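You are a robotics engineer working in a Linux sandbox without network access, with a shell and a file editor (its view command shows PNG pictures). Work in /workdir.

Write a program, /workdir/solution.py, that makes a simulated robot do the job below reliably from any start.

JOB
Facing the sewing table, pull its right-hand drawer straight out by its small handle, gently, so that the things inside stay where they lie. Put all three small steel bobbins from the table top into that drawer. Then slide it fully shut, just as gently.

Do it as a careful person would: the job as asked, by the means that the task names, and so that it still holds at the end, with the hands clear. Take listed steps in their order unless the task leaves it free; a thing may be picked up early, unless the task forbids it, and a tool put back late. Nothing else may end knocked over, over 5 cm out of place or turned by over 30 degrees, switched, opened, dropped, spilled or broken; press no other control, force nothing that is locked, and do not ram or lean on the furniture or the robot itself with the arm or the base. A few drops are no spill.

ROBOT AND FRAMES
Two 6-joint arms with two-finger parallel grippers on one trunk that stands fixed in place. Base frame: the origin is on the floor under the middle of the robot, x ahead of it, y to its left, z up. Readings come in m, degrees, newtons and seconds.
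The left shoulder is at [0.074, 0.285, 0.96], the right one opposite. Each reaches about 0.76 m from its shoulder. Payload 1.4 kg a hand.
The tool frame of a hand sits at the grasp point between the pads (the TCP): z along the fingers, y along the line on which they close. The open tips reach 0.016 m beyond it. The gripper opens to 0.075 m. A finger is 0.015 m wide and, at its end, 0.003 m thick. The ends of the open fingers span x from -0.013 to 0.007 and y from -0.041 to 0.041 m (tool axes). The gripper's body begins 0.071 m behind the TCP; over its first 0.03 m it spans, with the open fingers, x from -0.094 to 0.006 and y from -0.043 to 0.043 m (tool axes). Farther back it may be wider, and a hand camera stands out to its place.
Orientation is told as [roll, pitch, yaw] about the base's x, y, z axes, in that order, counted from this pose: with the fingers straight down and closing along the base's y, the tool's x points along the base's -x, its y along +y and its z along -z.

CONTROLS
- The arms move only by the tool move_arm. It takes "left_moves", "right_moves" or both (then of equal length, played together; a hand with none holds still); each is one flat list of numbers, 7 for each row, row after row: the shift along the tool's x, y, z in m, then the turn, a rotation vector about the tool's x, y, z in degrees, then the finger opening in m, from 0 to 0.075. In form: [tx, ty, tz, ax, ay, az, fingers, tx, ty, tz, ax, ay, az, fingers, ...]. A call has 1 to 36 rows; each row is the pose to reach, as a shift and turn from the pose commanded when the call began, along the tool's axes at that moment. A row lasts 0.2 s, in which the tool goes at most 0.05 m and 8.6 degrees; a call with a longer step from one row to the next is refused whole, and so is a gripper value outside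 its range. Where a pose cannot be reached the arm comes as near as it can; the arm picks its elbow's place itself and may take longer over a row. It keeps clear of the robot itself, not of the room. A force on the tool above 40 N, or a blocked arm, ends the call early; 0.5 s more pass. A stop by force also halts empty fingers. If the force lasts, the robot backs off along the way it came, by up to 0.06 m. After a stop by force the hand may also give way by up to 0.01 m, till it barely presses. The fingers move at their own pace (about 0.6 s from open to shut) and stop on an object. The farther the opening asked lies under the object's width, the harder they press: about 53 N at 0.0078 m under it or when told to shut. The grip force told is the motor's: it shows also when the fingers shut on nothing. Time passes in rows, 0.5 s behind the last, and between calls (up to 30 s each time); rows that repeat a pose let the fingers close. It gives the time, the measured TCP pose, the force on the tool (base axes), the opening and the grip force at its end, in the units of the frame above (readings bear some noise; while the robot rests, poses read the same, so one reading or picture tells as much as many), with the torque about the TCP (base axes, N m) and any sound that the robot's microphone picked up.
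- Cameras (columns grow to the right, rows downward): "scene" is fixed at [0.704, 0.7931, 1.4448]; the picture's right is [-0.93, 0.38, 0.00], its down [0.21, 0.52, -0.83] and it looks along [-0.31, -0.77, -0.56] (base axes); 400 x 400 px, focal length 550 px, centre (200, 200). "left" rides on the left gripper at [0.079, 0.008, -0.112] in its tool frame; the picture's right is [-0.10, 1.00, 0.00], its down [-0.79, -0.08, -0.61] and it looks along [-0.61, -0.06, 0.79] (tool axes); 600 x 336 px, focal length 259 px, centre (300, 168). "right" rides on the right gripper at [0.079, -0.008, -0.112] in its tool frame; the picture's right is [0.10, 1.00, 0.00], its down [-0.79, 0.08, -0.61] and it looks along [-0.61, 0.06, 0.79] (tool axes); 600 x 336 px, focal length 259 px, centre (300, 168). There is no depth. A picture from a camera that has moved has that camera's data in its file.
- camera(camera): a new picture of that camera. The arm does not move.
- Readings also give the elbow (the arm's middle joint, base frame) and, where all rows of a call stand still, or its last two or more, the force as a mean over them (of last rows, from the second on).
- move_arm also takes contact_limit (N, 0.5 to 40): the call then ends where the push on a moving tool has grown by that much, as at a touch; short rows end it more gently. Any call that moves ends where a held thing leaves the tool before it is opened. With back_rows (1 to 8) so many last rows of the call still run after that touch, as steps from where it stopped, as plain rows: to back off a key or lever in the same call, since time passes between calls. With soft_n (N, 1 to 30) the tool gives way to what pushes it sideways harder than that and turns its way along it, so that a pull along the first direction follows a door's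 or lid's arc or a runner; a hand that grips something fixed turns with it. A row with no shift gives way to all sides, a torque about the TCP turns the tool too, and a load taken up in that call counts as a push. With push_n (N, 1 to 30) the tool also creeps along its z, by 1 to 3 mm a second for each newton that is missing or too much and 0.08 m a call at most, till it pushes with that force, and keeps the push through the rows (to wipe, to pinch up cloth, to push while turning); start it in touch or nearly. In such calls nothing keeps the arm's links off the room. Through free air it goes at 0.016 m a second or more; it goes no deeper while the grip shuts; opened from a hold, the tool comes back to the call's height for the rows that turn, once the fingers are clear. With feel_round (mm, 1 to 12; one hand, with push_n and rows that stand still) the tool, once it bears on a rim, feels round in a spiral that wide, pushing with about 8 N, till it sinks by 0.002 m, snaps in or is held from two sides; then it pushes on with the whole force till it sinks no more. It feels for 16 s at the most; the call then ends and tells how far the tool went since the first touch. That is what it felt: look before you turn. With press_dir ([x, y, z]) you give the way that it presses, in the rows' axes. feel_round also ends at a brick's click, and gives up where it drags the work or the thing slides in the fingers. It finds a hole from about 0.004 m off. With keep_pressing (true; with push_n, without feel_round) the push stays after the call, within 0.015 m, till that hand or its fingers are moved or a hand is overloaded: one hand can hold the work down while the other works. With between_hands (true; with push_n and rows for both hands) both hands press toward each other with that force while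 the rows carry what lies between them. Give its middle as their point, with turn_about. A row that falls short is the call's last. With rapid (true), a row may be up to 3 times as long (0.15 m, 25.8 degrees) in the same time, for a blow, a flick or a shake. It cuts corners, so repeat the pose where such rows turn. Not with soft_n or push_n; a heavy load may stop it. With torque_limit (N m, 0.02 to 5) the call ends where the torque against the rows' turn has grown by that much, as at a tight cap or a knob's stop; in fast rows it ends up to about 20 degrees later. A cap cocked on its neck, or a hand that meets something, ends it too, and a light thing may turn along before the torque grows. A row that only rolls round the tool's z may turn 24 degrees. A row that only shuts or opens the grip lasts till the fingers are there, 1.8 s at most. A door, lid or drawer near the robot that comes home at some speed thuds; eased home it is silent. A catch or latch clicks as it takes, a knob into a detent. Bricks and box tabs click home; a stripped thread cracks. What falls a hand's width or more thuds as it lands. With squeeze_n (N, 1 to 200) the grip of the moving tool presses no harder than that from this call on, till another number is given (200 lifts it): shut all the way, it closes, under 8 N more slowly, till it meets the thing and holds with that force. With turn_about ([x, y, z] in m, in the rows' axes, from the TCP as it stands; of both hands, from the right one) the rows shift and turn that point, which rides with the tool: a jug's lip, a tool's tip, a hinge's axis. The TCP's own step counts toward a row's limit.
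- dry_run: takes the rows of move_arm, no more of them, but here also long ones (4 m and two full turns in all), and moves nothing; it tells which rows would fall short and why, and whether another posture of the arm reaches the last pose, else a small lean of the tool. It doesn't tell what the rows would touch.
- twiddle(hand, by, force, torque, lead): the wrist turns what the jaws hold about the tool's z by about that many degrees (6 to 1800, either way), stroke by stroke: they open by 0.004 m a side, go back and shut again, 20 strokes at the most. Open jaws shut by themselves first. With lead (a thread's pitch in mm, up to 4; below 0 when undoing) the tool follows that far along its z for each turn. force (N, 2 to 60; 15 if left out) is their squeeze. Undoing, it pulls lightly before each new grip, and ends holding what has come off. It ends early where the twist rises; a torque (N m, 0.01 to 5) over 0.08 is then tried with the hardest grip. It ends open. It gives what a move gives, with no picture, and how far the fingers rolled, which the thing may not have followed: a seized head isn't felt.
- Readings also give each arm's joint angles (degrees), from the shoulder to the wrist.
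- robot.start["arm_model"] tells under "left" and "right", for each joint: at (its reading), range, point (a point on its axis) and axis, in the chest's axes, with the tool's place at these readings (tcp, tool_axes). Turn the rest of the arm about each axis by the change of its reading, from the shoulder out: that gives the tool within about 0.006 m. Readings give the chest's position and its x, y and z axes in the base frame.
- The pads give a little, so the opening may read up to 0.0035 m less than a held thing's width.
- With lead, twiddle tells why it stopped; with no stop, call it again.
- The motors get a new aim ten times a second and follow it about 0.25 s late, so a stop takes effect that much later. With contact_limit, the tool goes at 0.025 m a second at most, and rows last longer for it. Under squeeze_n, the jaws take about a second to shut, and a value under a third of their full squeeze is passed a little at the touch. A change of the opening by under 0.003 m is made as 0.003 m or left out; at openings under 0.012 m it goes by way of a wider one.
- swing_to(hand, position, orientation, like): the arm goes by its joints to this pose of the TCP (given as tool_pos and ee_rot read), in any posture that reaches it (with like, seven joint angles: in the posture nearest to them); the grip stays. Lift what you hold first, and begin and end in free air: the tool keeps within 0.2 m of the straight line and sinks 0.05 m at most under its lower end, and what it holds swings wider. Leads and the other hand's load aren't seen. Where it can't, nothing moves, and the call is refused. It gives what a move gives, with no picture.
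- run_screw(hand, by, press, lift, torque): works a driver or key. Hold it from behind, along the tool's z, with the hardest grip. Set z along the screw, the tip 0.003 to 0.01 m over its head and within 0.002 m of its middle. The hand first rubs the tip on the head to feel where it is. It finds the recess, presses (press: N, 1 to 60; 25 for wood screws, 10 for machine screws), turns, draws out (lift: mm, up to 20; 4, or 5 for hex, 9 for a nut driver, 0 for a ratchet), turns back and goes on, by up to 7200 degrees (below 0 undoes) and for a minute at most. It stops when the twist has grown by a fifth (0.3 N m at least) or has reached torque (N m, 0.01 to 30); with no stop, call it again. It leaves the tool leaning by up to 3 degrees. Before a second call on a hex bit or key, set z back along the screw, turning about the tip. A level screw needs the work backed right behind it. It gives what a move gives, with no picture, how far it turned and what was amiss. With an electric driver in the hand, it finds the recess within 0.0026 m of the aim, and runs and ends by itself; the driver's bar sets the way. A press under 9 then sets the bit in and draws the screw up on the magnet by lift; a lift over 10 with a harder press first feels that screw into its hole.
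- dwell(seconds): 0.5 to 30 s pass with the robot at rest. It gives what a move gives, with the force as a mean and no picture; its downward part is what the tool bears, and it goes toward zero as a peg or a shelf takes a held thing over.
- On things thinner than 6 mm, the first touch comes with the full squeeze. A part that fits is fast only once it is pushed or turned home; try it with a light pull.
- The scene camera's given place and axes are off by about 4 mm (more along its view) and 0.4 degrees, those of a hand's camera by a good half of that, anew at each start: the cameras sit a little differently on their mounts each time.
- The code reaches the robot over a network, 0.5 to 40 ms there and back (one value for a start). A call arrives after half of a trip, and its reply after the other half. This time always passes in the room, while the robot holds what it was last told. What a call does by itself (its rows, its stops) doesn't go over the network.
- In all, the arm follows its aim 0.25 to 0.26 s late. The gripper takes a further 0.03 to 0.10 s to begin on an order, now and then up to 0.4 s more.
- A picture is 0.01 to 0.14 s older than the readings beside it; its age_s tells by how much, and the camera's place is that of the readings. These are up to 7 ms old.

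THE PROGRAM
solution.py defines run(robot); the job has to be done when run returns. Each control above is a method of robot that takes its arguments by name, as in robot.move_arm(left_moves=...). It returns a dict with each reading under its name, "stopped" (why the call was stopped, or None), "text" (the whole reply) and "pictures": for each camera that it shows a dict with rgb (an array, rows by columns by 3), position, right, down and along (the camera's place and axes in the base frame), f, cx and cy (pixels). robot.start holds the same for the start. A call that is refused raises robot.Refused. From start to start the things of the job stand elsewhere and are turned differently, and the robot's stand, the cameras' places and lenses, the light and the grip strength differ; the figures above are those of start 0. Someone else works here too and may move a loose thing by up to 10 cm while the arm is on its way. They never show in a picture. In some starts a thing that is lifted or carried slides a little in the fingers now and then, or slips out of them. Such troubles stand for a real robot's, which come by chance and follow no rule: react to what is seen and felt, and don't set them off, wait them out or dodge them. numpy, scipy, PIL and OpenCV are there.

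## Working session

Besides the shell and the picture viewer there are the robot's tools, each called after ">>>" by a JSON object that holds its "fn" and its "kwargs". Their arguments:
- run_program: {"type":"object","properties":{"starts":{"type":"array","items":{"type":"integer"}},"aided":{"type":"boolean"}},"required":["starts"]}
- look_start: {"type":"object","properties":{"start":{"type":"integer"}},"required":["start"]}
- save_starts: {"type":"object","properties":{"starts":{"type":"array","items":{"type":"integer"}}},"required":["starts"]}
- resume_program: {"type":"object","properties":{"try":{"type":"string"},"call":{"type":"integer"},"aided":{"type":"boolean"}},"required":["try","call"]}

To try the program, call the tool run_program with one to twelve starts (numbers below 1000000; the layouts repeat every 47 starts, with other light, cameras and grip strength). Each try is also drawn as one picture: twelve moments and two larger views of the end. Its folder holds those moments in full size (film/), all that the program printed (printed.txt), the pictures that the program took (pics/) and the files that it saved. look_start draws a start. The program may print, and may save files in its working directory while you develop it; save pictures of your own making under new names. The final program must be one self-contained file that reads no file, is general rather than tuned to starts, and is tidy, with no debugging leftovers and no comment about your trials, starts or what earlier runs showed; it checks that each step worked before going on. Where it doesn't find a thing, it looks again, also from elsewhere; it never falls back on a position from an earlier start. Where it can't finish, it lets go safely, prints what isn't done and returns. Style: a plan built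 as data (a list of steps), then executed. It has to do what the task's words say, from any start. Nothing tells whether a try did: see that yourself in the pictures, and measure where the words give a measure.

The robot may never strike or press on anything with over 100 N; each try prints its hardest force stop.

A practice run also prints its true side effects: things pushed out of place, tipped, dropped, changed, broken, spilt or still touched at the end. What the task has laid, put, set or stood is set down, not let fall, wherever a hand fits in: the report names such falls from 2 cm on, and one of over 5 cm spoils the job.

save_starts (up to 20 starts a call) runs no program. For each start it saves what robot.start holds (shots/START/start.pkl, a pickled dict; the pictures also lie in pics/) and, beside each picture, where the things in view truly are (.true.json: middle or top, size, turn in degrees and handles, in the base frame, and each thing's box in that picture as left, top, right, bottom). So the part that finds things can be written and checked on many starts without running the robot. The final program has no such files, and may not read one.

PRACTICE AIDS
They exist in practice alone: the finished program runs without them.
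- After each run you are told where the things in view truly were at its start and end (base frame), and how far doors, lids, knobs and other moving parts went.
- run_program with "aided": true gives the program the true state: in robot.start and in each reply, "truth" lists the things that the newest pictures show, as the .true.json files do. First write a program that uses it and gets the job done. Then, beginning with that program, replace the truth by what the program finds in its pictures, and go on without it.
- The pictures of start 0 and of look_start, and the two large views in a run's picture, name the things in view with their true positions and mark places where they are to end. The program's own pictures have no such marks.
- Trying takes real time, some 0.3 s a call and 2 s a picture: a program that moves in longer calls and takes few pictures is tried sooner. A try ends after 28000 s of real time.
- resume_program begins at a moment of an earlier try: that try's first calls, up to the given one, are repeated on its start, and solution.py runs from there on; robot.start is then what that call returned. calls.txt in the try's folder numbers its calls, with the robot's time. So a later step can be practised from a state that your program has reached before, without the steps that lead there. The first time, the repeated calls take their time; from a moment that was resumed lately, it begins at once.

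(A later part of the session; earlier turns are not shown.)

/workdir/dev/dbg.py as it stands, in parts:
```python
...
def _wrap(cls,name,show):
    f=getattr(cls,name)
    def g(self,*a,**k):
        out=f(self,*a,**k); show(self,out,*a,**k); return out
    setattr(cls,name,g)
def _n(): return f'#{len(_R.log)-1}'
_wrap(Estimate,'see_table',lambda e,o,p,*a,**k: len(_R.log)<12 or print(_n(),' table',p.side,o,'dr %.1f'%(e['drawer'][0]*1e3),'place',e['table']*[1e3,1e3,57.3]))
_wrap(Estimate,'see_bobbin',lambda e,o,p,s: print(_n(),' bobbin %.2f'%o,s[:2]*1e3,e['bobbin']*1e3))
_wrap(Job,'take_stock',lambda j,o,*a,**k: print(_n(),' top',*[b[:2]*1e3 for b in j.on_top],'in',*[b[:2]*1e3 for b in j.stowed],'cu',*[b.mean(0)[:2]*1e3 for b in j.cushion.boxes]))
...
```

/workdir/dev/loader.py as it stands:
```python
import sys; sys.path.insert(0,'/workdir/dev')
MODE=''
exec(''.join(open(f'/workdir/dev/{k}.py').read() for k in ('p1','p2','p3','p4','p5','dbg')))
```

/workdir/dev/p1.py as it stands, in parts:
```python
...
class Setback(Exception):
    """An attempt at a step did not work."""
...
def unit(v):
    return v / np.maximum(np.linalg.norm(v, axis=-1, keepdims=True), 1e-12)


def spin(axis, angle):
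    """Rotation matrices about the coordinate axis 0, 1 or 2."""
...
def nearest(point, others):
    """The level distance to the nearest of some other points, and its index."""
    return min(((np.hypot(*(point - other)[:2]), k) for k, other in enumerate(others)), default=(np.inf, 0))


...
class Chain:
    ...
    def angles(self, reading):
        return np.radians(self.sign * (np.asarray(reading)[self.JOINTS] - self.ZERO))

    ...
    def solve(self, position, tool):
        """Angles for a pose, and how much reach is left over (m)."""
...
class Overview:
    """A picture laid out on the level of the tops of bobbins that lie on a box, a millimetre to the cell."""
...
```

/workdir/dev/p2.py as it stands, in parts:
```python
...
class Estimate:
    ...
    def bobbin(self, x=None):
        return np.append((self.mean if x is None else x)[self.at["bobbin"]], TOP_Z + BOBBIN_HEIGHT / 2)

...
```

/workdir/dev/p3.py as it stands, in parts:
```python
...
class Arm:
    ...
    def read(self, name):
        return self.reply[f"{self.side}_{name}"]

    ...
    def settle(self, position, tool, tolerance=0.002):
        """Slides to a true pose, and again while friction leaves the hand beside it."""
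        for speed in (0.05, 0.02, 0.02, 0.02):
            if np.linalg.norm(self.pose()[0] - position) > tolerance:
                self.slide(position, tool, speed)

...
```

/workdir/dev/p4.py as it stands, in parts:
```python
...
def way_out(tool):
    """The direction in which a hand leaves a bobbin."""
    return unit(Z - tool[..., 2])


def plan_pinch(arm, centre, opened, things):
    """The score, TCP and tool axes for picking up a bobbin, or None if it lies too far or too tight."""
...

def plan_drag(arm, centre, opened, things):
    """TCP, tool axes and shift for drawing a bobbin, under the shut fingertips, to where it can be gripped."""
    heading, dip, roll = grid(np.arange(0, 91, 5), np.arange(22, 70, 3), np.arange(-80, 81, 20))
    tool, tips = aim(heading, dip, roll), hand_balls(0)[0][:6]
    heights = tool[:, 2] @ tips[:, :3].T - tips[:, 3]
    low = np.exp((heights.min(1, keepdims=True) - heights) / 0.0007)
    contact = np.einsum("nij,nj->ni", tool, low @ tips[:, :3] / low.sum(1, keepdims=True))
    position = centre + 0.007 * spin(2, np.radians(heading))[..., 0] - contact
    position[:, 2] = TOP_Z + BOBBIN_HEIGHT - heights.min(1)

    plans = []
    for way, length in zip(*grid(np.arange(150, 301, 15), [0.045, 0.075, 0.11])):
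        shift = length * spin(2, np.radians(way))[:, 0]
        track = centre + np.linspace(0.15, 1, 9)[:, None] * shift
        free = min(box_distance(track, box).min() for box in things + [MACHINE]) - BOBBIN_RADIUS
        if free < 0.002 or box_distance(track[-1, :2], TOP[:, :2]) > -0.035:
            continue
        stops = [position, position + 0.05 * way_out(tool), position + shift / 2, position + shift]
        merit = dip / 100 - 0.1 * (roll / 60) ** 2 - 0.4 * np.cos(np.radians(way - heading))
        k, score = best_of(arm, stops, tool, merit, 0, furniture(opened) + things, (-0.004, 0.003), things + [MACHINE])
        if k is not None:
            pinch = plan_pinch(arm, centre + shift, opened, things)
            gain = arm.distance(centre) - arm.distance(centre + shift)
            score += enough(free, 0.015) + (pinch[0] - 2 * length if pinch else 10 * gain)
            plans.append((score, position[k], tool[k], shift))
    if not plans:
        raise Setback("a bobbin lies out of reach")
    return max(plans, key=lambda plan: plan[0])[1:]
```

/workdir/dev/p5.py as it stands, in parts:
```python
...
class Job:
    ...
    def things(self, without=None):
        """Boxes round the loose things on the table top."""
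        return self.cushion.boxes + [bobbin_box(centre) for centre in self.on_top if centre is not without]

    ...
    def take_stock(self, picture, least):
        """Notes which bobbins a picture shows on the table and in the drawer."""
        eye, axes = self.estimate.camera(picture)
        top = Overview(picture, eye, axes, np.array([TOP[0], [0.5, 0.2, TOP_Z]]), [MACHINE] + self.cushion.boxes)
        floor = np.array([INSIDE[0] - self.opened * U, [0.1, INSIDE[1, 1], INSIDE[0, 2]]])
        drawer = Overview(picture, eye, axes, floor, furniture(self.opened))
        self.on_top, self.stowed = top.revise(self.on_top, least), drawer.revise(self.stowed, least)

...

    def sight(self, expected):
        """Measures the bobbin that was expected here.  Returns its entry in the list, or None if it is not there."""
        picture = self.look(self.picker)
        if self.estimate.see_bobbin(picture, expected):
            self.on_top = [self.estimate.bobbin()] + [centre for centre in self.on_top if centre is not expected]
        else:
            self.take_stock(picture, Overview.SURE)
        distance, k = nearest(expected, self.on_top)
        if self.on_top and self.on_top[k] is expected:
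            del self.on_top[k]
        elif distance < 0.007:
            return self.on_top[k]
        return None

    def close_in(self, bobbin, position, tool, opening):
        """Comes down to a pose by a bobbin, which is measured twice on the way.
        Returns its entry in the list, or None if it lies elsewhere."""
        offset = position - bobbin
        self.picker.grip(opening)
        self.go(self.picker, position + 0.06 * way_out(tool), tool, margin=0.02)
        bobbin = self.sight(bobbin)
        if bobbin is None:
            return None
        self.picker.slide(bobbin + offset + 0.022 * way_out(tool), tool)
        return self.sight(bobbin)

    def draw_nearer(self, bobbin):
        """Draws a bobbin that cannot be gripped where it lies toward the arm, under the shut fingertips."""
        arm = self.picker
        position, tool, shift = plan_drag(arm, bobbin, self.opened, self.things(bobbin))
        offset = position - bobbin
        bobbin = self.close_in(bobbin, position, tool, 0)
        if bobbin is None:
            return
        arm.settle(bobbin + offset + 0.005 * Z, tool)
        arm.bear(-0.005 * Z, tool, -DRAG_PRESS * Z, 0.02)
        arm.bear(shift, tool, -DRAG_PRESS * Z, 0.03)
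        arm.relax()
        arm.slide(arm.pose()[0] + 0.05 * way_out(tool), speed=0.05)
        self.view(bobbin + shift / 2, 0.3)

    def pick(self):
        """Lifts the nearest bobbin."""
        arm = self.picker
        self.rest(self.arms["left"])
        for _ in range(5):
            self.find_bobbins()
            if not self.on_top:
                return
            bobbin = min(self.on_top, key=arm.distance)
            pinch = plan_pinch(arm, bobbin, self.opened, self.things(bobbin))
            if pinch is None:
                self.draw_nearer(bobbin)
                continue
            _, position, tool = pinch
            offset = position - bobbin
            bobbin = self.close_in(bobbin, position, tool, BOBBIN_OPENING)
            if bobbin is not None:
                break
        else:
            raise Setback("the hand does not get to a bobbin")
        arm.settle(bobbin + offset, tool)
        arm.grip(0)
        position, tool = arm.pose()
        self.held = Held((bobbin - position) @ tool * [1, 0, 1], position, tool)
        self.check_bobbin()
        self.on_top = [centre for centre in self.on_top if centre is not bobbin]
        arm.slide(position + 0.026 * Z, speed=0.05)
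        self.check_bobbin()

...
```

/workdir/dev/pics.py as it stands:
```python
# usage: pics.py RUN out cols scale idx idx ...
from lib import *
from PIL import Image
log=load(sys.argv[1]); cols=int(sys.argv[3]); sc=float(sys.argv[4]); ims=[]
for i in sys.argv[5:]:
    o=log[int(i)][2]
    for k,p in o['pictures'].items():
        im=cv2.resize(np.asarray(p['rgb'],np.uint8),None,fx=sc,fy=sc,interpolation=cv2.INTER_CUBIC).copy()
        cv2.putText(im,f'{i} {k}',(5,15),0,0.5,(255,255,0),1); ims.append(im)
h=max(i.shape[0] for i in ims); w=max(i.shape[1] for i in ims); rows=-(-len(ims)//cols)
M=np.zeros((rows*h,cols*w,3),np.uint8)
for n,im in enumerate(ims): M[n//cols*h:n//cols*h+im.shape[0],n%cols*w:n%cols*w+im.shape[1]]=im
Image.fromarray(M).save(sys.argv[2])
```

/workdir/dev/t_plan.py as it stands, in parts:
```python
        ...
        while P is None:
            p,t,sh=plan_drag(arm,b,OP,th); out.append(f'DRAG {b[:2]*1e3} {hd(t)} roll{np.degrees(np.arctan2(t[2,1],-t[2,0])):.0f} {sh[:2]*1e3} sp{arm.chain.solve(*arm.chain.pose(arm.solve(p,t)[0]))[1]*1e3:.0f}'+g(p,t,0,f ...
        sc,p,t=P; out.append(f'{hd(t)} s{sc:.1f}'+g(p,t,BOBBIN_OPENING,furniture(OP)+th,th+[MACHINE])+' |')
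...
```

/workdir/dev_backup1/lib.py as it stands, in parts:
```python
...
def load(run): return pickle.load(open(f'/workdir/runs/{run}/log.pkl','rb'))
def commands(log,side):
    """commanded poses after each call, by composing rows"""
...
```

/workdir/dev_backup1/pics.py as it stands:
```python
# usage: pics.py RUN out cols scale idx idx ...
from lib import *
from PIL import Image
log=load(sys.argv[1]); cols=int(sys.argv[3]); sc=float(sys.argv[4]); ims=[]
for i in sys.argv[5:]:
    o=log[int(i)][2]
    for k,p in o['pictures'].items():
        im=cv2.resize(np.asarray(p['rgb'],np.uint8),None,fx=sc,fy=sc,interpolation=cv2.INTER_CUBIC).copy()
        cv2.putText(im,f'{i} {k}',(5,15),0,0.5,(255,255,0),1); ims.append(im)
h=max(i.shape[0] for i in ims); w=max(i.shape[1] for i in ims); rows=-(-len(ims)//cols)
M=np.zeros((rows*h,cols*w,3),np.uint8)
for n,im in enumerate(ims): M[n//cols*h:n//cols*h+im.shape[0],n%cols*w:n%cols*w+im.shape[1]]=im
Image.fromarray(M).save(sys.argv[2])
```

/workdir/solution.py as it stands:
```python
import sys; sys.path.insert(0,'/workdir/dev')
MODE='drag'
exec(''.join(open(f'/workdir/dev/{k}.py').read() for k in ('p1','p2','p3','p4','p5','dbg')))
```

```bash
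cd /workdir/dev && python - <<'E'
s=open('p4.py').read()
s=s.replace('''def plan_drag(arm, centre, opened, things):
    """TCP, tool axes and shift for drawing a bobbin, under the shut fingertips, to where it can be gripped."""''','''def plan_drag(arm, centre, opened, things, beyond):
    """TCP, tool axes and shift for drawing a bobbin to where it can be gripped, under shut fingertips
    that reach so far beyond its middle.  None if they do not get there."""''')
s=s.replace('''    position = centre + 0.007 * spin(2, np.radians(heading))[..., 0] - contact
    position[:, 2] = TOP_Z + BOBBIN_HEIGHT - heights.min(1)
''','''    over = centre + beyond * spin(2, np.radians(heading))[..., 0] - contact
    over[:, 2] = TOP_Z + BOBBIN_HEIGHT - heights.min(1)
''')
s=s.replace('''        stops = [position, position + 0.05 * way_out(tool), position + shift / 2, position + shift]
        merit = dip / 100 - 0.1 * (roll / 60) ** 2 - 0.4 * np.cos(np.radians(way - heading))''','''        position = over - 0.003 * unit(shift)
        stops = [position, position + 0.05 * way_out(tool), position + shift / 2, position + shift]
        merit = dip / 100 - 0.1 * (roll / 60) ** 2 - 1.5 * np.cos(np.radians(way - heading))''')
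s=s.replace("plan_pinch(arm, centre + shift, opened, things)","plan_pinch(arm, centre + 0.85 * shift, opened, things)")
s=s.replace('''    if not plans:
        raise Setback("a bobbin lies out of reach")
    return max(plans, key=lambda plan: plan[0])[1:]''','''    return max(plans, key=lambda plan: plan[0])[1:] if plans else None''')
open('p4.py','w').write(s)
s=open('p5.py').read()
s=s.replace('''        position, tool, shift = plan_drag(arm, bobbin, self.opened, self.things(bobbin))
''','''        plans = (plan_drag(arm, bobbin, self.opened, self.things(bobbin), beyond) for beyond in (0.01, 0.004, -0.003))
        plan = next(filter(None, plans), None)
        if plan is None:
            raise Setback("a bobbin lies out of reach")
        position, tool, shift = plan
''')
s=s.replace('''        arm.settle(bobbin + offset + 0.005 * Z, tool)
''','''        arm.settle(bobbin + offset + 0.005 * Z, tool)
        self.forget(bobbin)
''')
s=s.replace('''        self.on_top = [centre for centre in self.on_top if centre is not bobbin]
''','''        self.forget(bobbin)
''')
s=s.replace('''    def sight(self, expected):''','''    def forget(self, bobbin):
        self.on_top = [centre for centre in self.on_top if centre is not bobbin]

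    def sight(self, expected):''')
i,j=s.index("            self.on_top = [self.estimate.bobbin()] +"),s.index('    def close_in')
s=s[:i]+'''            self.on_top.append(self.estimate.bobbin())
        else:
            self.take_stock(picture, Overview.SURE)
        self.forget(expected)
        distance, k = nearest(expected, self.on_top)
        return self.on_top[k] if distance < 0.007 else None

'''+s[j:]
open('p5.py','w').write(s)
s=open('t_plan.py').read().replace('plan_drag(arm,b,OP,th)','plan_drag(arm,b,OP,th,.01)').replace('b=b+sh','b=b+.87*sh'); open('t_plan.py','w').write(s)
s=open('dbg.py').read()
s=s.replace("_wrap(Estimate,'see_bobbin',lambda e,o,p,s: print(_n(),' bobbin %.2f'%o,","_wrap(Estimate,'fit_edges',lambda e,o,*a: setattr(e,'_share',o[2].mean()))\n_wrap(Estimate,'see_bobbin',lambda e,o,p,s: print(_n(),' bobbin %.2f'%e._share,")
open('dbg.py','w').write(s)
E
python t_plan.py 1 10 23 25 30 34 40 | grep -o "^[0-9]* \|DRAG[^|]*|" | paste -sd' ' | sed 's/| \([0-9]\)/\n\1/g'; cp loader.py ../solution.py
```

```text
1  DRAG [ 269. -184.] h45 d28 roll-60 [-106.  -28.] sp13 g2/19 h52 d51 s3.7 g49/42 
10  DRAG [ 303. -152.] h0 d34 roll60 [-110.    0.] sp18 g13/17 h45 d54 s3.8 g34/50 
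23  DRAG [ 322. -150.] h30 d31 roll-80 [-110.    0.] sp12 g25/13 h45 d51 s3.7 g20/42 
25  DRAG [ 278. -112.] h30 d34 roll40 [-95. -55.] sp17 g22/17 h53 d57 s3.8 g38/57 
30  DRAG [ 264. -109.] h35 d37 roll40 [-95. -55.] sp15 g18/23 h53 d60 s3.9 g51/65 
34  DRAG [ 279. -176.] h15 d43 roll20 [-110.    0.] sp16 g10/30 h53 d63 s3.9 g41/65 | DRAG [ 322. -108.] h60 d31 roll-80 [-95. -55.] sp9 g11/12 h30 d48 s3.7 g17/35 
40  DRAG [ 335. -164.] h25 d25 roll-80 [-110.    0.] sp17 g14/4 h15 d48 s3.6 g15/34 |
```

>>> {"fn": "run_program", "kwargs": {"starts": [175,134,72,77,60,73,67,95], "aided": true}}

```text
start 175: the program ran to its end; ended at 321 s after 152 calls; force stops 0; side effects: none; picture: runs/018_start175/film.png
truly, at the start (base frame, m): sewing table right drawer middle [0.787, -0.14, 0.651], slid to 0.0 (shut 0.0, open 0.34); bobbin middle [0.713, -0.315, 0.757], turned 1.0 degrees; bobbin middle [0.791, -0.297, 0.757], turned 93.0 degrees; bobbin middle [0.54, -0.232, 0.757], turned -21.0 degrees; rough stone middle [0.364, -0.441, 0.865], turned 116.0 degrees; rough stone middle [0.406, -0.486, 0.864], turned -103.0 degrees; stone tray middle [0.332, -0.516, 0.862], turned -135.0 degrees; pin cushion middle [0.672, -0.361, 0.77]; stone tumbler power switch middle [0.488, -0.608, 0.887], slid to -0.0 (shut 0.0, open 0.012)
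truly, at the end (base frame, m): sewing table right drawer middle [0.787, -0.14, 0.651], slid to -0.0 (shut 0.0, open 0.34); rough stone middle [0.364, -0.441, 0.865], turned 116.0 degrees; rough stone middle [0.406, -0.486, 0.864], turned -103.0 degrees; rough stone middle [0.31, -0.495, 0.863], turned 160.0 degrees; stone tray middle [0.332, -0.516, 0.862], turned -135.0 degrees; rough stone middle [0.353, -0.538, 0.864], turned 169.0 degrees; rough stone middle [0.258, -0.548, 0.863], turned 64.0 degrees; rough stone middle [0.3, -0.591, 0.863], turned -176.0 degrees; stone tumbler power switch middle [0.488, -0.608, 0.887], slid to -0.0 (shut 0.0, open 0.012); pin cushion middle [0.672, -0.361, 0.77]; pot saucer middle [0.148, -0.643, 0.862], turned 135.0 degrees; stone tumbler lid middle [0.52, -0.718, 1.025], turned to -0.0 degrees (shut 0.0, open 95.0)
truly, parts that move: sewing table right drawer slides from 0 (shut) to 340 (open) mm: 0 at the start, 0 to 247.1 on the way, -0 at the end; stone tumbler power switch slides from 0 (shut) to 12 (open) mm: -0 at the start, -0 to -0 on the way, -0 at the end; stone tumbler lid turns from 0 (shut) to 95 (open) degrees: -0 at the start, -0 to -0 on the way, -0 at the end; sewing machine power switch slides from 0 (shut) to 12 (open) mm: -0 at the start, -0 to -0 on the way, -0 at the end; sewing machine stitch dial turns from 0 (shut) to 180 (open) degrees: 0 at the start, 0 to 0 on the way, 0 at the end; sewing machine hand wheel turns from 0 (shut) to 360 (open) degrees: -0 at the start, -0 to -0 on the way, -0 at the end; sewing machine winder switch slides from 0 (shut) to 12 (open) mm: 0 at the start, 0 to 0 on the way, 0 at the end; sewing machine needle bar slides from 0 (shut) to 12 (open) mm: 0.2 at the start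, 0.2 to 0.2 on the way, 0.2 at the end
note #131 heard: thud
All steps are done.

start 134: the program ran to its end; ended at 290 s after 138 calls; force stops 0; side effects: none; picture: runs/018_start134/film.png
truly, at the start (base frame, m): sewing table right drawer middle [0.787, -0.211, 0.651], slid to 0.0 (shut 0.0, open 0.34); bobbin middle [0.761, -0.417, 0.757], turned 41.0 degrees; bobbin middle [0.709, -0.23, 0.757], turned 32.0 degrees; bobbin middle [0.532, -0.267, 0.757], turned -152.0 degrees; rough stone middle [0.364, -0.512, 0.865], turned 116.0 degrees; rough stone middle [0.406, -0.557, 0.864], turned -103.0 degrees; stone tray middle [0.332, -0.587, 0.862], turned -135.0 degrees
truly, at the end (base frame, m): sewing table right drawer middle [0.787, -0.211, 0.651], slid to 0.0 (shut 0.0, open 0.34); rough stone middle [0.364, -0.512, 0.865], turned 116.0 degrees; rough stone middle [0.406, -0.557, 0.864], turned -103.0 degrees; rough stone middle [0.31, -0.566, 0.863], turned 160.0 degrees; stone tray middle [0.332, -0.587, 0.862], turned -135.0 degrees; rough stone middle [0.353, -0.608, 0.864], turned 169.0 degrees; rough stone middle [0.258, -0.619, 0.863], turned 64.0 degrees; rough stone middle [0.3, -0.661, 0.863], turned -176.0 degrees; stone tumbler power switch middle [0.488, -0.679, 0.887], slid to -0.0 (shut 0.0, open 0.012)
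truly, parts that move: sewing table right drawer slides from 0 (shut) to 340 (open) mm: 0 at the start, 0 to 245.6 on the way, 0 at the end; stone tumbler power switch slides from 0 (shut) to 12 (open) mm: -0 at the start, -0 to -0 on the way, -0 at the end; sewing machine power switch slides from 0 (shut) to 12 (open) mm: -0 at the start, -0 to -0 on the way, -0 at the end; sewing machine stitch dial turns from 0 (shut) to 180 (open) degrees: 0 at the start, 0 to 0 on the way, 0 at the end; sewing machine hand wheel turns from 0 (shut) to 360 (open) degrees: -0 at the start, -0 to -0 on the way, -0 at the end
note #132 heard: thud
All steps are done.

start 72: the program ran to its end; ended at 288 s after 141 calls; force stops 0; side effects: none; picture: runs/018_start72/film.png
truly, at the start (base frame, m): sewing table right drawer middle [0.787, -0.14, 0.651], slid to 0.0 (shut 0.0, open 0.34); bobbin middle [0.757, -0.269, 0.757], turned 20.0 degrees; bobbin middle [0.641, -0.086, 0.757], turned -49.0 degrees; bobbin middle [0.581, -0.132, 0.757], turned -22.0 degrees; rough stone middle [0.364, -0.441, 0.865], turned 116.0 degrees; rough stone middle [0.406, -0.486, 0.864], turned -103.0 degrees; stone tray middle [0.332, -0.516, 0.862], turned -135.0 degrees
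truly, at the end (base frame, m): sewing table right drawer middle [0.787, -0.14, 0.651], slid to 0.0 (shut 0.0, open 0.34); rough stone middle [0.364, -0.441, 0.865], turned 116.0 degrees; rough stone middle [0.406, -0.486, 0.864], turned -103.0 degrees; rough stone middle [0.31, -0.495, 0.863], turned 160.0 degrees; stone tray middle [0.332, -0.516, 0.862], turned -135.0 degrees; rough stone middle [0.353, -0.538, 0.864], turned 169.0 degrees; rough stone middle [0.258, -0.548, 0.863], turned 64.0 degrees; rough stone middle [0.3, -0.591, 0.863], turned -176.0 degrees; stone tumbler power switch middle [0.488, -0.608, 0.887], slid to -0.0 (shut 0.0, open 0.012); pin cushion middle [0.672, -0.361, 0.77]; pot saucer middle [0.148, -0.643, 0.862], turned 135.0 degrees; stone tumbler lid middle [0.52, -0.718, 1.025], turned to -0.0 degrees (shut 0.0, open 95.0)
truly, parts that move: sewing table right drawer slides from 0 (shut) to 340 (open) mm: 0 at the start, 0 to 244.5 on the way, 0 at the end; stone tumbler power switch slides from 0 (shut) to 12 (open) mm: -0 at the start, -0 to -0 on the way, -0 at the end; stone tumbler lid turns from 0 (shut) to 95 (open) degrees: -0 at the start, -0 to -0 on the way, -0 at the end; sewing machine power switch slides from 0 (shut) to 12 (open) mm: -0 at the start, -0 to -0 on the way, -0 at the end; sewing machine stitch dial turns from 0 (shut) to 180 (open) degrees: 0 at the start, 0 to 0 on the way, 0 at the end; sewing machine hand wheel turns from 0 (shut) to 360 (open) degrees: -0 at the start, -0 to -0 on the way, -0 at the end; sewing machine run switch slides from 0 (shut) to 12 (open) mm: -0 at the start, -0 to -0 on the way, -0 at the end; sewing machine needle bar slides from 0 (shut) to 12 (open) mm: 0.2 at the start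, 0.2 to 0.2 on the way, 0.2 at the end
note #105 heard: thud
All steps are done.

start 77: the program ran to its end; ended at 241 s after 113 calls; force stops 0; side effects: none; picture: runs/018_start77/film.png
truly, at the start (base frame, m): sewing table right drawer middle [0.787, -0.14, 0.651], slid to 0.0 (shut 0.0, open 0.34); bobbin middle [0.75, -0.257, 0.757], turned 121.0 degrees; bobbin middle [0.654, -0.204, 0.757], turned -11.0 degrees; bobbin middle [0.686, -0.24, 0.757], turned -137.0 degrees; rough stone middle [0.364, -0.441, 0.865], turned 116.0 degrees; stone tray middle [0.332, -0.516, 0.862], turned -135.0 degrees; pin cushion middle [0.672, -0.361, 0.77]
truly, at the end (base frame, m): sewing table right drawer middle [0.787, -0.14, 0.651], slid to 0.0 (shut 0.0, open 0.34); rough stone middle [0.364, -0.441, 0.865], turned 116.0 degrees; rough stone middle [0.406, -0.486, 0.864], turned -103.0 degrees; rough stone middle [0.31, -0.495, 0.863], turned 160.0 degrees; stone tray middle [0.332, -0.516, 0.862], turned -135.0 degrees; rough stone middle [0.353, -0.538, 0.864], turned 169.0 degrees; rough stone middle [0.258, -0.548, 0.863], turned 64.0 degrees; rough stone middle [0.3, -0.591, 0.863], turned -176.0 degrees; stone tumbler power switch middle [0.488, -0.608, 0.887], slid to -0.0 (shut 0.0, open 0.012); pin cushion middle [0.672, -0.361, 0.77]; stone tumbler lid middle [0.52, -0.718, 1.025], turned to -0.0 degrees (shut 0.0, open 95.0)
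truly, parts that move: sewing table right drawer slides from 0 (shut) to 340 (open) mm: 0 at the start, 0 to 245.9 on the way, 0 at the end; stone tumbler power switch slides from 0 (shut) to 12 (open) mm: -0 at the start, -0 to -0 on the way, -0 at the end; sewing machine power switch slides from 0 (shut) to 12 (open) mm: -0 at the start, -0 to -0 on the way, -0 at the end; sewing machine stitch dial turns from 0 (shut) to 180 (open) degrees: 0 at the start, 0 to 0 on the way, 0 at the end; sewing machine hand wheel turns from 0 (shut) to 360 (open) degrees: -0 at the start, -0 to -0 on the way, -0 at the end; sewing machine winder switch slides from 0 (shut) to 12 (open) mm: 0 at the start, 0 to 0 on the way, 0 at the end; sewing machine run switch slides from 0 (shut) to 12 (open) mm: -0 at the start, -0 to -0 on the way, -0 at the end; sewing machine needle bar slides from 0 (shut) to 12 (open) mm: 0.2 at the start, 0.2 to 0.2 on the way, 0.2 at the end
All steps are done.

start 60: the program ran to its end; ended at 284 s after 136 calls; force stops 1, the hardest at 40 N; side effects: none; picture: runs/018_start60/film.png
truly, at the start (base frame, m): sewing table right drawer middle [0.858, -0.211, 0.651], slid to 0.0 (shut 0.0, open 0.34); bobbin middle [0.73, -0.211, 0.757], turned 106.0 degrees; bobbin middle [0.645, -0.287, 0.757], turned 141.0 degrees; bobbin middle [0.712, -0.288, 0.757], turned -131.0 degrees; rough stone middle [0.434, -0.512, 0.865], turned 116.0 degrees; rough stone middle [0.477, -0.557, 0.864], turned -103.0 degrees; stone tray middle [0.403, -0.587, 0.862], turned -135.0 degrees; rough stone middle [0.424, -0.608, 0.864], turned 169.0 degrees
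truly, at the end (base frame, m): sewing table right drawer middle [0.858, -0.211, 0.651], slid to 0.0 (shut 0.0, open 0.34); bobbin middle [0.696, -0.315, 0.645], turned 140.0 degrees; rough stone middle [0.434, -0.512, 0.865], turned 116.0 degrees; rough stone middle [0.381, -0.566, 0.863], turned 160.0 degrees; rough stone middle [0.477, -0.557, 0.864], turned -103.0 degrees; stone tray middle [0.403, -0.587, 0.862], turned -135.0 degrees; rough stone middle [0.424, -0.608, 0.864], turned 169.0 degrees; rough stone middle [0.371, -0.661, 0.863], turned -176.0 degrees
truly, parts that move: sewing table right drawer slides from 0 (shut) to 340 (open) mm: 0 at the start, 0 to 241.2 on the way, 0 at the end; sewing machine power switch slides from 0 (shut) to 12 (open) mm: -0 at the start, -0 to -0 on the way, -0 at the end; sewing machine stitch dial turns from 0 (shut) to 180 (open) degrees: 0 at the start, 0 to 0 on the way, 0 at the end; stone tumbler power switch slides from 0 (shut) to 12 (open) mm: -0 at the start, -0 to -0 on the way, -0 at the end; sewing machine hand wheel turns from 0 (shut) to 360 (open) degrees: -0 at the start, -0 to -0 on the way, -0 at the end; sewing machine run switch slides from 0 (shut) to 12 (open) mm: -0 at the start, -0 to -0 on the way, -0 at the end; sewing machine needle bar slides from 0 (shut) to 12 (open) mm: 0.2 at the start, 0.2 to 0.2 on the way, 0.2 at the end
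note #113 heard: thud
While trying to slide the drawer shut: the right arm was stopped (stopped in row 8 (right hand): the force on the tool passed its limit at 40 N (the readings are from after the stop); the commanded pose is now the measured one).
All steps are done.

start 73: the program ran to its end; ended at 246 s after 111 calls; force stops 0; side effects: none; picture: runs/018_start73/film.png
truly, at the start (base frame, m): sewing table right drawer middle [0.787, -0.281, 0.651], slid to 0.0 (shut 0.0, open 0.34); bobbin middle [0.686, -0.252, 0.757], turned -48.0 degrees; bobbin middle [0.73, -0.317, 0.757], turned -42.0 degrees; bobbin middle [0.692, -0.369, 0.757], turned 80.0 degrees; rough stone middle [0.364, -0.583, 0.865], turned 116.0 degrees; rough stone middle [0.31, -0.637, 0.863], turned 160.0 degrees; rough stone middle [0.406, -0.627, 0.864], turned -103.0 degrees; stone tray middle [0.332, -0.658, 0.862], turned -135.0 degrees; rough stone middle [0.353, -0.679, 0.864], turned 169.0 degrees; rough stone middle [0.258, -0.689, 0.863], turned 64.0 degrees
truly, at the end (base frame, m): sewing table right drawer middle [0.787, -0.281, 0.651], slid to 0.0 (shut 0.0, open 0.34); rough stone middle [0.364, -0.583, 0.865], turned 116.0 degrees; rough stone middle [0.406, -0.627, 0.864], turned -103.0 degrees; rough stone middle [0.31, -0.637, 0.863], turned 160.0 degrees; stone tray middle [0.332, -0.658, 0.862], turned -135.0 degrees; rough stone middle [0.353, -0.679, 0.864], turned 169.0 degrees; rough stone middle [0.258, -0.689, 0.863], turned 64.0 degrees
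truly, parts that move: sewing table right drawer slides from 0 (shut) to 340 (open) mm: 0 at the start, 0 to 240.9 on the way, 0 at the end; sewing machine power switch slides from 0 (shut) to 12 (open) mm: -0 at the start, -0 to -0 on the way, -0 at the end; sewing machine stitch dial turns from 0 (shut) to 180 (open) degrees: 0 at the start, 0 to 0 on the way, 0 at the end; stone tumbler power switch slides from 0 (shut) to 12 (open) mm: -0 at the start, -0 to -0 on the way, -0 at the end; sewing machine run switch slides from 0 (shut) to 12 (open) mm: -0 at the start, -0 to -0 on the way, -0 at the end; sewing machine hand wheel turns from 0 (shut) to 360 (open) degrees: -0 at the start, -0 to -0 on the way, -0 at the end; sewing machine needle bar slides from 0 (shut) to 12 (open) mm: 0.2 at the start, 0.2 to 0.2 on the way, 0.2 at the end; sewing machine presser foot slides from 0 (shut) to 14 (open) mm: 0.1 at the start, 0.1 to 0.1 on the way, 0.1 at the end
note #103 heard: thud
All steps are done.

start 67: the program ran to its end; ended at 244 s after 116 calls; force stops 0; side effects: none; picture: runs/018_start67/film.png
truly, at the start (base frame, m): sewing table right drawer middle [0.787, -0.211, 0.651], slid to 0.0 (shut 0.0, open 0.34); bobbin middle [0.598, -0.284, 0.757], turned 2.0 degrees; bobbin middle [0.73, -0.369, 0.757], turned 57.0 degrees; bobbin middle [0.516, -0.375, 0.757], turned 56.0 degrees; rough stone middle [0.364, -0.512, 0.865], turned 116.0 degrees; rough stone middle [0.31, -0.566, 0.863], turned 160.0 degrees; rough stone middle [0.406, -0.557, 0.864], turned -103.0 degrees; stone tray middle [0.332, -0.587, 0.862], turned -135.0 degrees; rough stone middle [0.353, -0.608, 0.864], turned 169.0 degrees
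truly, at the end (base frame, m): sewing table right drawer middle [0.787, -0.211, 0.651], slid to -0.0 (shut 0.0, open 0.34); rough stone middle [0.406, -0.557, 0.864], turned -103.0 degrees; rough stone middle [0.31, -0.566, 0.863], turned 160.0 degrees; stone tray middle [0.332, -0.587, 0.862], turned -135.0 degrees; rough stone middle [0.353, -0.608, 0.864], turned 169.0 degrees; pin cushion middle [0.672, -0.431, 0.77]
truly, parts that move: sewing table right drawer slides from 0 (shut) to 340 (open) mm: 0 at the start, 0 to 242.9 on the way, -0 at the end; stone tumbler power switch slides from 0 (shut) to 12 (open) mm: -0 at the start, -0 to -0 on the way, -0 at the end; sewing machine power switch slides from 0 (shut) to 12 (open) mm: -0 at the start, -0 to -0 on the way, -0 at the end; sewing machine stitch dial turns from 0 (shut) to 180 (open) degrees: 0 at the start, 0 to 0 on the way, 0 at the end; sewing machine needle bar slides from 0 (shut) to 12 (open) mm: 0.2 at the start, 0.2 to 0.2 on the way, 0.2 at the end; sewing machine run switch slides from 0 (shut) to 12 (open) mm: -0 at the start, -0 to -0 on the way, -0 at the end
All steps are done.

start 95: the program ran to its end; ended at 283 s after 138 calls; force stops 0; side effects: bobbin tipped; picture: runs/018_start95/film.png
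truly, at the start (base frame, m): sewing table right drawer middle [0.858, -0.069, 0.651], slid to 0.0 (shut 0.0, open 0.34); bobbin middle [0.688, -0.274, 0.757], turned -113.0 degrees; bobbin middle [0.771, -0.243, 0.757], turned 133.0 degrees; bobbin middle [0.684, -0.181, 0.757], turned -35.0 degrees; rough stone middle [0.434, -0.37, 0.865], turned 116.0 degrees; rough stone middle [0.381, -0.424, 0.863], turned 160.0 degrees; stone tray middle [0.403, -0.445, 0.862], turned -135.0 degrees; rough stone middle [0.477, -0.415, 0.864], turned -103.0 degrees; rough stone middle [0.328, -0.477, 0.863], turned 64.0 degrees; rough stone middle [0.424, -0.467, 0.864], turned 169.0 degrees
truly, at the end (base frame, m): sewing table right drawer middle [0.858, -0.069, 0.651], slid to -0.0 (shut 0.0, open 0.34); rough stone middle [0.434, -0.37, 0.865], turned 116.0 degrees; rough stone middle [0.381, -0.424, 0.863], turned 160.0 degrees; stone tray middle [0.403, -0.445, 0.862], turned -135.0 degrees; rough stone middle [0.477, -0.415, 0.864], turned -103.0 degrees; rough stone middle [0.424, -0.467, 0.864], turned 169.0 degrees; rough stone middle [0.371, -0.52, 0.863], turned -176.0 degrees; stone tumbler power switch middle [0.559, -0.537, 0.887], slid to -0.0 (shut 0.0, open 0.012); stone tumbler lid middle [0.59, -0.647, 1.025], turned to -0.0 degrees (shut 0.0, open 95.0)
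truly, parts that move: sewing table right drawer slides from 0 (shut) to 340 (open) mm: 0 at the start, 0 to 244.1 on the way, -0 at the end; stone tumbler power switch slides from 0 (shut) to 12 (open) mm: -0 at the start, -0 to -0 on the way, -0 at the end; stone tumbler lid turns from 0 (shut) to 95 (open) degrees: -0 at the start, -0 to -0 on the way, -0 at the end; sewing machine power switch slides from 0 (shut) to 12 (open) mm: -0 at the start, -0 to -0 on the way, -0 at the end; sewing machine stitch dial turns from 0 (shut) to 180 (open) degrees: 0 at the start, 0 to 0 on the way, 0 at the end; sewing machine hand wheel turns from 0 (shut) to 360 (open) degrees: -0 at the start, -0 to -0 on the way, -0 at the end
While trying to put bobbin 3 of 3 in: the bobbin is not in the fingers.
All steps are done.
```

```bash
cd /workdir/runs && cat ../solution.py && awk '/#6[0-9] /{f=1} f' 018_start95/trace.txt | sed 's/  */ /g' | sed 's/F \[[^]]*\] w/w/' | cut -c1-140 | head -75
```

```text
import sys; sys.path.insert(0,'/workdir/dev')
MODE=''
exec(''.join(open(f'/workdir/dev/{k}.py').read() for k in ('p1','p2','p3','p4','p5','dbg')))
#60 grip 0.0416 0.0415 [-113.6 -201.7 664.1] dip 76
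#61 slide right [-112.2 -201.2 714.7] err [ 0.9 -5.4 -5.3] w 41.5 
#62 slide right [-112.2 -201.2 794.7] err [ 0. -1.6 -3. ] w 41.5 
#63 slide right [-120.4 -251.3 814. ] err [0.2 1.4 2.1] w 74.5 
#64 table right (25, 27) dr 241.3 place [705.5 76.4 -45.3]
#64 top [ 267. -184.] in [ -70.3 -158.5] [-107.3 -198.5] cu [ 286. -232.]
#64 true [ -71.4 -161.9 645. ] [ 268.7 -183.8 757. ] [-108.2 -202.9 644. ]
#65 grip 0 0.0 [-117.8 -250. 815.9] dip 80
#66 slide right [ 243.6 -200.2 826.8] err [ 0.8 -3.5 -2.7] w 0.0 
#67 table right (0, 0) dr 241.3 place [705.5 76.4 -45.3]
#67 bobbin 0.57 [ 267. -184.] [ 268.8 -183.8]
#67 true [ -71.4 -161.9 645. ] [ 268.7 -183.8 757. ] [-108.2 -202.9 644. ]
#68 slide right [ 260.5 -187.4 794.3] err [-0.1 -1.4 -1.7] w 0.0 
#69 table right (0, 0) dr 241.3 place [705.6 76.5 -45.3]
#69 bobbin 0.43 [ 268.8 -183.8] [ 269.4 -183.9]
#69 true [ -71.4 -161.9 645. ] [ 268.7 -183.8 757. ] [-108.2 -202.9 644. ]
#70 slide right [ 269.7 -180.3 780.4] err [ 0.7 -1.9 -2.4] w 0.0 
#71 slide right [ 269.7 -180.3 780.4] err [-0.2 0.7 -0.9] w 0.0 
#72 bear [-0. -0. -5.] f [-0. -0. -3.] at [ 272.1 -180.4 774.2] F [-3. -4.6 4.3] rot [ 0.1 -0.5 -0.3]
#73 bear [-72.4 -19.4 0. ] f [-0. -0. -3.] at [ 201.7 -199.4 775.2] F [4. 5. 0.1] rot [ 0.4 -0.3 -0.4]
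#75 slide right [ 183.3 -216.7 819.4] err [ 0.4 0.5 -3.3] w 0.0 
#76 slide right [ 143.1 -306.3 936.1] err [ 1.3 0.2 -1.1] w 75.1 
#77 table right (59, 12) dr 241.5 place [705.7 76.6 -45.3]
#77 top [ 203. -199.] in [ -70.3 -158.5] [-107.3 -198.5] cu [ 282. -234.]
#77 true [ -71.4 -161.9 645. ] [ 202.9 -200.1 757. ] [-108.2 -202.9 644. ]
#78 grip 0.042 0.0422 [ 142.8 -307.5 936. ] dip 63
#79 slide right [ 185.3 -222. 824.2] err [-0.7 0.6 -1.9] w 42.2 
#80 table right (44, 6) dr 241.6 place [705.7 76.6 -45.3]
#80 bobbin 0.53 [ 203. -199.] [ 201.7 -196.5]
#80 true [ -71.4 -161.9 645. ] [ 202.9 -200.1 757. ] [-108.2 -202.9 644. ]
#81 slide right [ 192.4 -208.7 788.8] err [-0.2 0.5 -3.6] w 42.2 
#82 table right (42, 6) dr 241.6 place [705.8 76.7 -45.3]
#82 bobbin 0.75 [ 201.7 -196.5] [ 201.4 -196.6]
#82 true [ -71.4 -161.9 645. ] [ 202.9 -200.1 757. ] [-108.2 -202.9 644. ]
#83 slide right [ 196.9 -202.6 768.2] err [ 1.5 -0.9 -0.8] w 42.2 
#84 grip 0 0.0 [ 199.4 -203.2 766.7] dip 48
While trying to put bobbin 3 of 3 in: the bobbin is not in the fingers.
#86 grip 0.042 0.0422 [ 196.7 -200.3 768. ] dip 48
#87 slide right [ 179.3 -223.3 842.7] err [ 0.9 -3. -5.6] w 42.2 
#88 table right (44, 6) dr 241.6 place [705.8 76.7 -45.3]
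#88 top [ 212. -164.] in [ -70.3 -158.5] [-107.3 -198.5] cu [ 282. -234.]
#88 true [ -71.4 -161.9 645. ] [ 212.8 -167.6 757. ] [-108.2 -202.9 644. ]
#89 grip 0.042 0.0422 [ 177.9 -225.3 836.8] dip 48
#90 slide right [ 192.3 -189.7 822.4] err [ 0.4 0.6 -2.4] w 42.2 
#91 table right (42, 5) dr 241.6 place [705.8 76.6 -45.3]
#91 bobbin 0.64 [ 212. -164.] [ 211. -163.3]
#91 true [ -71.4 -161.9 645. ] [ 212.8 -167.6 757. ] [-108.2 -202.9 644. ]
#92 slide right [ 200.6 -176.8 787.7] err [-0.9 -0.8 -5.8] w 42.2 
#93 table right (2, 41) dr 241.6 place [705.8 76.7 -45.3]
#93 bobbin 0.66 [ 211. -163.3] [ 210.8 -163.5]
#93 true [ -71.4 -161.9 645. ] [ 212.8 -167.6 757. ] [-108.2 -202.9 644. ]
#94 slide right [ 205.9 -169.9 767.6] err [ 1.1 -1.4 -1.2] w 42.2 
#95 slide right [ 205.9 -169.9 767.6] err [-1.2 1.1 -1. ] w 42.2 
#96 grip 0 0.0211 [ 205. -168.1 766.8] dip 42
#97 slide right [ 205. -168.1 792.8] err [-0.8 -0.3 0.6] w 21.1 
#98 slide right [ 40. -180. 792.8] err [-2.2 -2.9 -6.3] w 21.1 
#99 slide right [ -93.5 -181.6 688.2] err [-1.1 -3.4 -6.2] w 21.1 
#100 slide right [ -93.5 -181.6 663.2] err [3.1 3.2 2.5] w 21.1 
#101 slide right [ -93.5 -181.6 663.2] err [0.5 3.4 1.8] w 21.1 
#102 grip 0.033100000000000004 0.033 [ -93.6 -181.6 663.5] dip 69
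#103 slide right [ -93.5 -181.6 713.2] err [ 1.1 -3.8 -5.7] w 33.0 
#104 slide right [ -93.5 -181.6 793.2] err [ 0.2 -0.3 2.7] w 33.0 
#105 slide right [ -99.7 -227.8 815.8] err [ 0.5 0.3 -0.3] w 75.1 
#106 table right (12, 29) dr 241.6 place [705.8 76.6 -45.3]
#106 top in [ -49.6 -138.5] [ -88.6 -183.5] [-109.6 -202.5] cu [ 282. -232.]
#106 true [ -49.5 -140. 644. ] [ -87.7 -185.3 645. ] [-108.9 -202.2 644. ]
#107 slide right [ 19.7 -514. 1058.6] err [ 1.6 -0.2 0.7] w 75.1 
#108 slide left [-295.2 -17.5 715.9] err [-0.8 -1. -0.3] w 74.8 
#109 table left (60, 33) dr 241.5 place [705.8 76.2 -45.3]
#110 slide left [-268.9 -10.4 683.2] err [ 0.3 -2.5 -0.4] w 35.7 
#111 table left (53, 20) dr 241.2 place [705.5 76.3 -45.2]
#112 slide left [-242.3 -3.4 670.5] err [ 0.9 -0.5 0.8] w 35.7 
#113 grip 0 0.0099 [-241.7 -4.3 670.5] dip 25
#115 bear [5. 0. 0.] f [0. 0. 0.] at [-241.2 -4.7 670.4] F [-6.5 -2.4 4.7] rot [-0.1 -0.1 -0.1]
#116 bear [10. 0. 0.] f [3.4 0. 0. ] at [-240. -5.1 670.3] F [-12.4 -3.5 7.2] rot [-0.1 -0. -0. ]
```

```bash
cd /workdir/runs && grep "bear\|While" 018_start60/trace.txt | tail -n 16 | sed 's/  */ /g' | cut -c1-130; for r in 018_start*; do echo $r $(grep -c "While" $r/trace.txt) $(grep "bear" $r/trace.txt | tail -n 1 | sed 's/  */ /g' | cut -c1-90) $(grep " table " $r/trace.txt | tail -n 1 | grep -o "dr [-0-9.]*"); done
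```

```text
#102 bear [10. 0. 0.] f [8.8 0. 0. ] at [-231.9 -22.4 672.2] F [-10.8 -5.9 0.9] rot [0.1 0.2 1. ]
#103 bear [10. 0. 0.] f [10.8 0. 0. ] at [-230.8 -22.9 671.9] F [-13.4 -6. -0.1] rot [0.1 0.2 0.9]
#104 bear [10. 0. 0.] f [12.7 0. 0. ] at [-226.3 -22.9 671.8] F [-13.6 -8.7 3. ] rot [0.1 0.2 0.9]
#105 bear [10. 0. 0.] f [13.9 0. 0. ] at [-217.6 -23.3 670.8] F [-15. -7.8 3.5] rot [-0.1 0.2 0.6]
#106 bear [25. 0. 0.] f [14.2 0. 0. ] at [-192.4 -23.3 671.5] F [-14.1 -5.2 1.6] rot [-0.3 0.1 0. ]
#107 bear [62.5 0. 0. ] f [14.2 0. 0. ] at [-131.4 -23.7 670.3] F [-14. -10.6 6.4] rot [-0.4 0.6 0.3]
#108 bear [120.9 0. 0. ] f [14.6 0. 0. ] at [-11. -23.3 669.1] F [-16.2 -17.9 10.7] rot [-0.1 0.4 0.8]
#109 bear [0. 0. 0.] f [16.8 0. 0. ] at [ -8.2 -23.3 669.9] F [-15.3 -15.1 10.5] rot [0.1 0.5 0.8]
#110 bear [0. 0. 0.] f [17.7 0. 0. ] at [ -5.4 -23.5 669.5] F [-14.5 -12.7 8.9] rot [0.1 0.6 1.1]
#111 bear [0. 0. 0.] f [18.7 0. 0. ] at [ -0.5 -23.1 670.2] F [-15.6 -13.5 8.7] rot [0.3 0.6 1.2]
#112 bear [0. 0. 0.] f [18.9 0. 0. ] at [ 4.2 -23.1 669.3] F [-15.2 -14.5 9.1] rot [0.1 0.6 1.3]
#113 bear [0. 0. 0.] f [19.2 0. 0. ] at [ 11.3 -23.1 670.1] F [-15. -15.4 9.4] rot [0.3 0.7 1.2] heard: thud
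While trying to slide the drawer shut: the right arm was stopped (stopped in row 8 (right hand): the force on the tool passed its 
#129 bear [0. 0. 0.] f [2. 0. 0.] at [ 9.9 -24.6 670.9] F [-2.4 0.8 1.6] rot [-1.1 -1.2 -0. ] stops so far: 1, the hardest at 40 N
#130 bear [0. 0. 0.] f [3.8 0. 0. ] at [ 10.9 -24.7 670.8] F [-6.6 -5.7 4.5] rot [-1.1 -1.2 -0. ] stops so far: 1, the hardest at 
#131 bear [0. 0. 0.] f [5.5 0. 0. ] at [ 11.7 -25.2 670.9] F [-7.2 -1.4 1.7] rot [-1.2 -1.2 -0. ] stops so far: 1, the hardest at 
018_start134 0 #133 bear [0. 0. 0.] f [13.3 0. 0. ] at [ 2.4 6.7 675.4] F [-20.4 -4. 10.6] rot [-0.4 -0.8 dr -0.7
018_start175 0 #147 bear [0. 0. 0.] f [4.8 0. 0. ] at [ -3.8 -3.5 671.7] F [-13.8 -2.8 8.6] rot [-0. -0.5 dr 0.8
018_start60 1 #131 bear [0. 0. 0.] f [5.5 0. 0. ] at [ 11.7 -25.2 670.9] F [-7.2 -1.4 1.7] rot [-1.2 -1. dr -7.3
018_start67 0 #111 bear [0. 0. 0.] f [18.8 0. 0. ] at [ 6.4 3.4 669.8] F [-12.9 0.5 11.1] rot [0.1 1.3 0 dr 2.9
018_start72 0 #136 bear [0. 0. 0.] f [5.4 0. 0. ] at [ -5.6 -3.8 671.2] F [-14.3 -4.1 7.9] rot [-0.1 -0. dr 3.0
018_start73 0 #106 bear [0. 0. 0.] f [18.4 0. 0. ] at [ 12.4 -5.3 669.5] F [-21.7 -16. 14.3] rot [-0.1 - dr -2.9
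018_start77 0 #108 bear [0. 0. 0.] f [18.4 0. 0. ] at [ 0.8 -1.4 672.3] F [-25.9 -4.1 11.6] rot [0.1 0.1 dr 3.6
018_start95 1 #133 bear [0. 0. 0.] f [14.5 0. 0. ] at [ 7. -5.5 671.4] F [-23.2 -8.6 12.8] rot [-0.2 0.3 dr -1.1
```

```bash
cd /workdir/dev && python - <<'E'
from lib import *
log=load('018_start60'); ch,cmd=commands(log,'right')
for i in range(107,115):
    o=log[i][2]; q=ch.angles(o['right_joint angles']); qc,sp=ch.solve(*cmd[i])
    print(i,'bend %.1f'%np.degrees(q[2]+np.pi/2-ch.KINK),'lead',np.degrees(qc-q),'spare cmd %.1f'%(sp*1e3),'rows',len(log[i][1]['right_moves'])//7)
E
python pics.py 018_start95 /tmp/d1.png 2 1 82 88; grep " table " ../runs/018_start60/trace.txt | tail -n 5; grep " table " ../runs/018_start77/trace.txt | tail -n 1;  grep " table " ../runs/018_start175/trace.txt | tail -n 5
```

```text
107 bend 47.2 lead [-5.17  0.   -1.46 -0.57 -0.21  0.79] spare cmd 40.6 rows 10
108 bend 35.2 lead [-3.88  0.22 -1.38  0.8   0.54  0.08] spare cmd 22.4 rows 17
109 bend 34.9 lead [-4.11  0.45 -1.75  1.07  0.38  0.05] spare cmd 21.5 rows 13
110 bend 34.9 lead [-4.23  0.47 -2.11  1.32 -0.02  0.02] spare cmd 21.0 rows 12
111 bend 33.9 lead [-4.24  0.31 -1.68  1.19 -0.13 -0.  ] spare cmd 20.3 rows 12
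112 bend 32.8 lead [-4.22  0.15 -1.58  1.09 -0.18 -0.06] spare cmd 19.1 rows 11
113 bend 31.3 lead [-3.99  0.18 -1.37  1.   -0.26 -0.03] spare cmd 17.5 rows 11
114 bend 31.3 lead [-4.82  0.61 -2.7   1.98  0.72  0.18] spare cmd 16.0 rows 10
#93  table right (52, 16) dr 238.8 place [713.6 -63.6 -45.1]
#118  table right (63, 7) dr -5.8 place [713.4 -63.8 -45.1]
#120  table right (53, 18) dr -5.6 place [713.5 -63.8 -45.1]
#122  table right (55, 12) dr -5.2 place [713.5 -63.8 -45.1]
#135  table right (53, 17) dr -7.3 place [713.5 -63.9 -45.1]
#112  table left (50, 8) dr 3.6 place [637.7   7.3 -45. ]
#114  table left (46, 14) dr 245.9 place [631.6  -1.7 -45.7]
#136  table left (33, 26) dr 4.3 place [631.4  -1.4 -45.6]
#138  table left (34, 28) dr 2.8 place [631.3  -1.3 -45.6]
#140  table left (46, 11) dr 2.2 place [631.5  -1.6 -45.6]
#151  table left (50, 7) dr 0.8 place [631.5  -1.6 -45.6]
```

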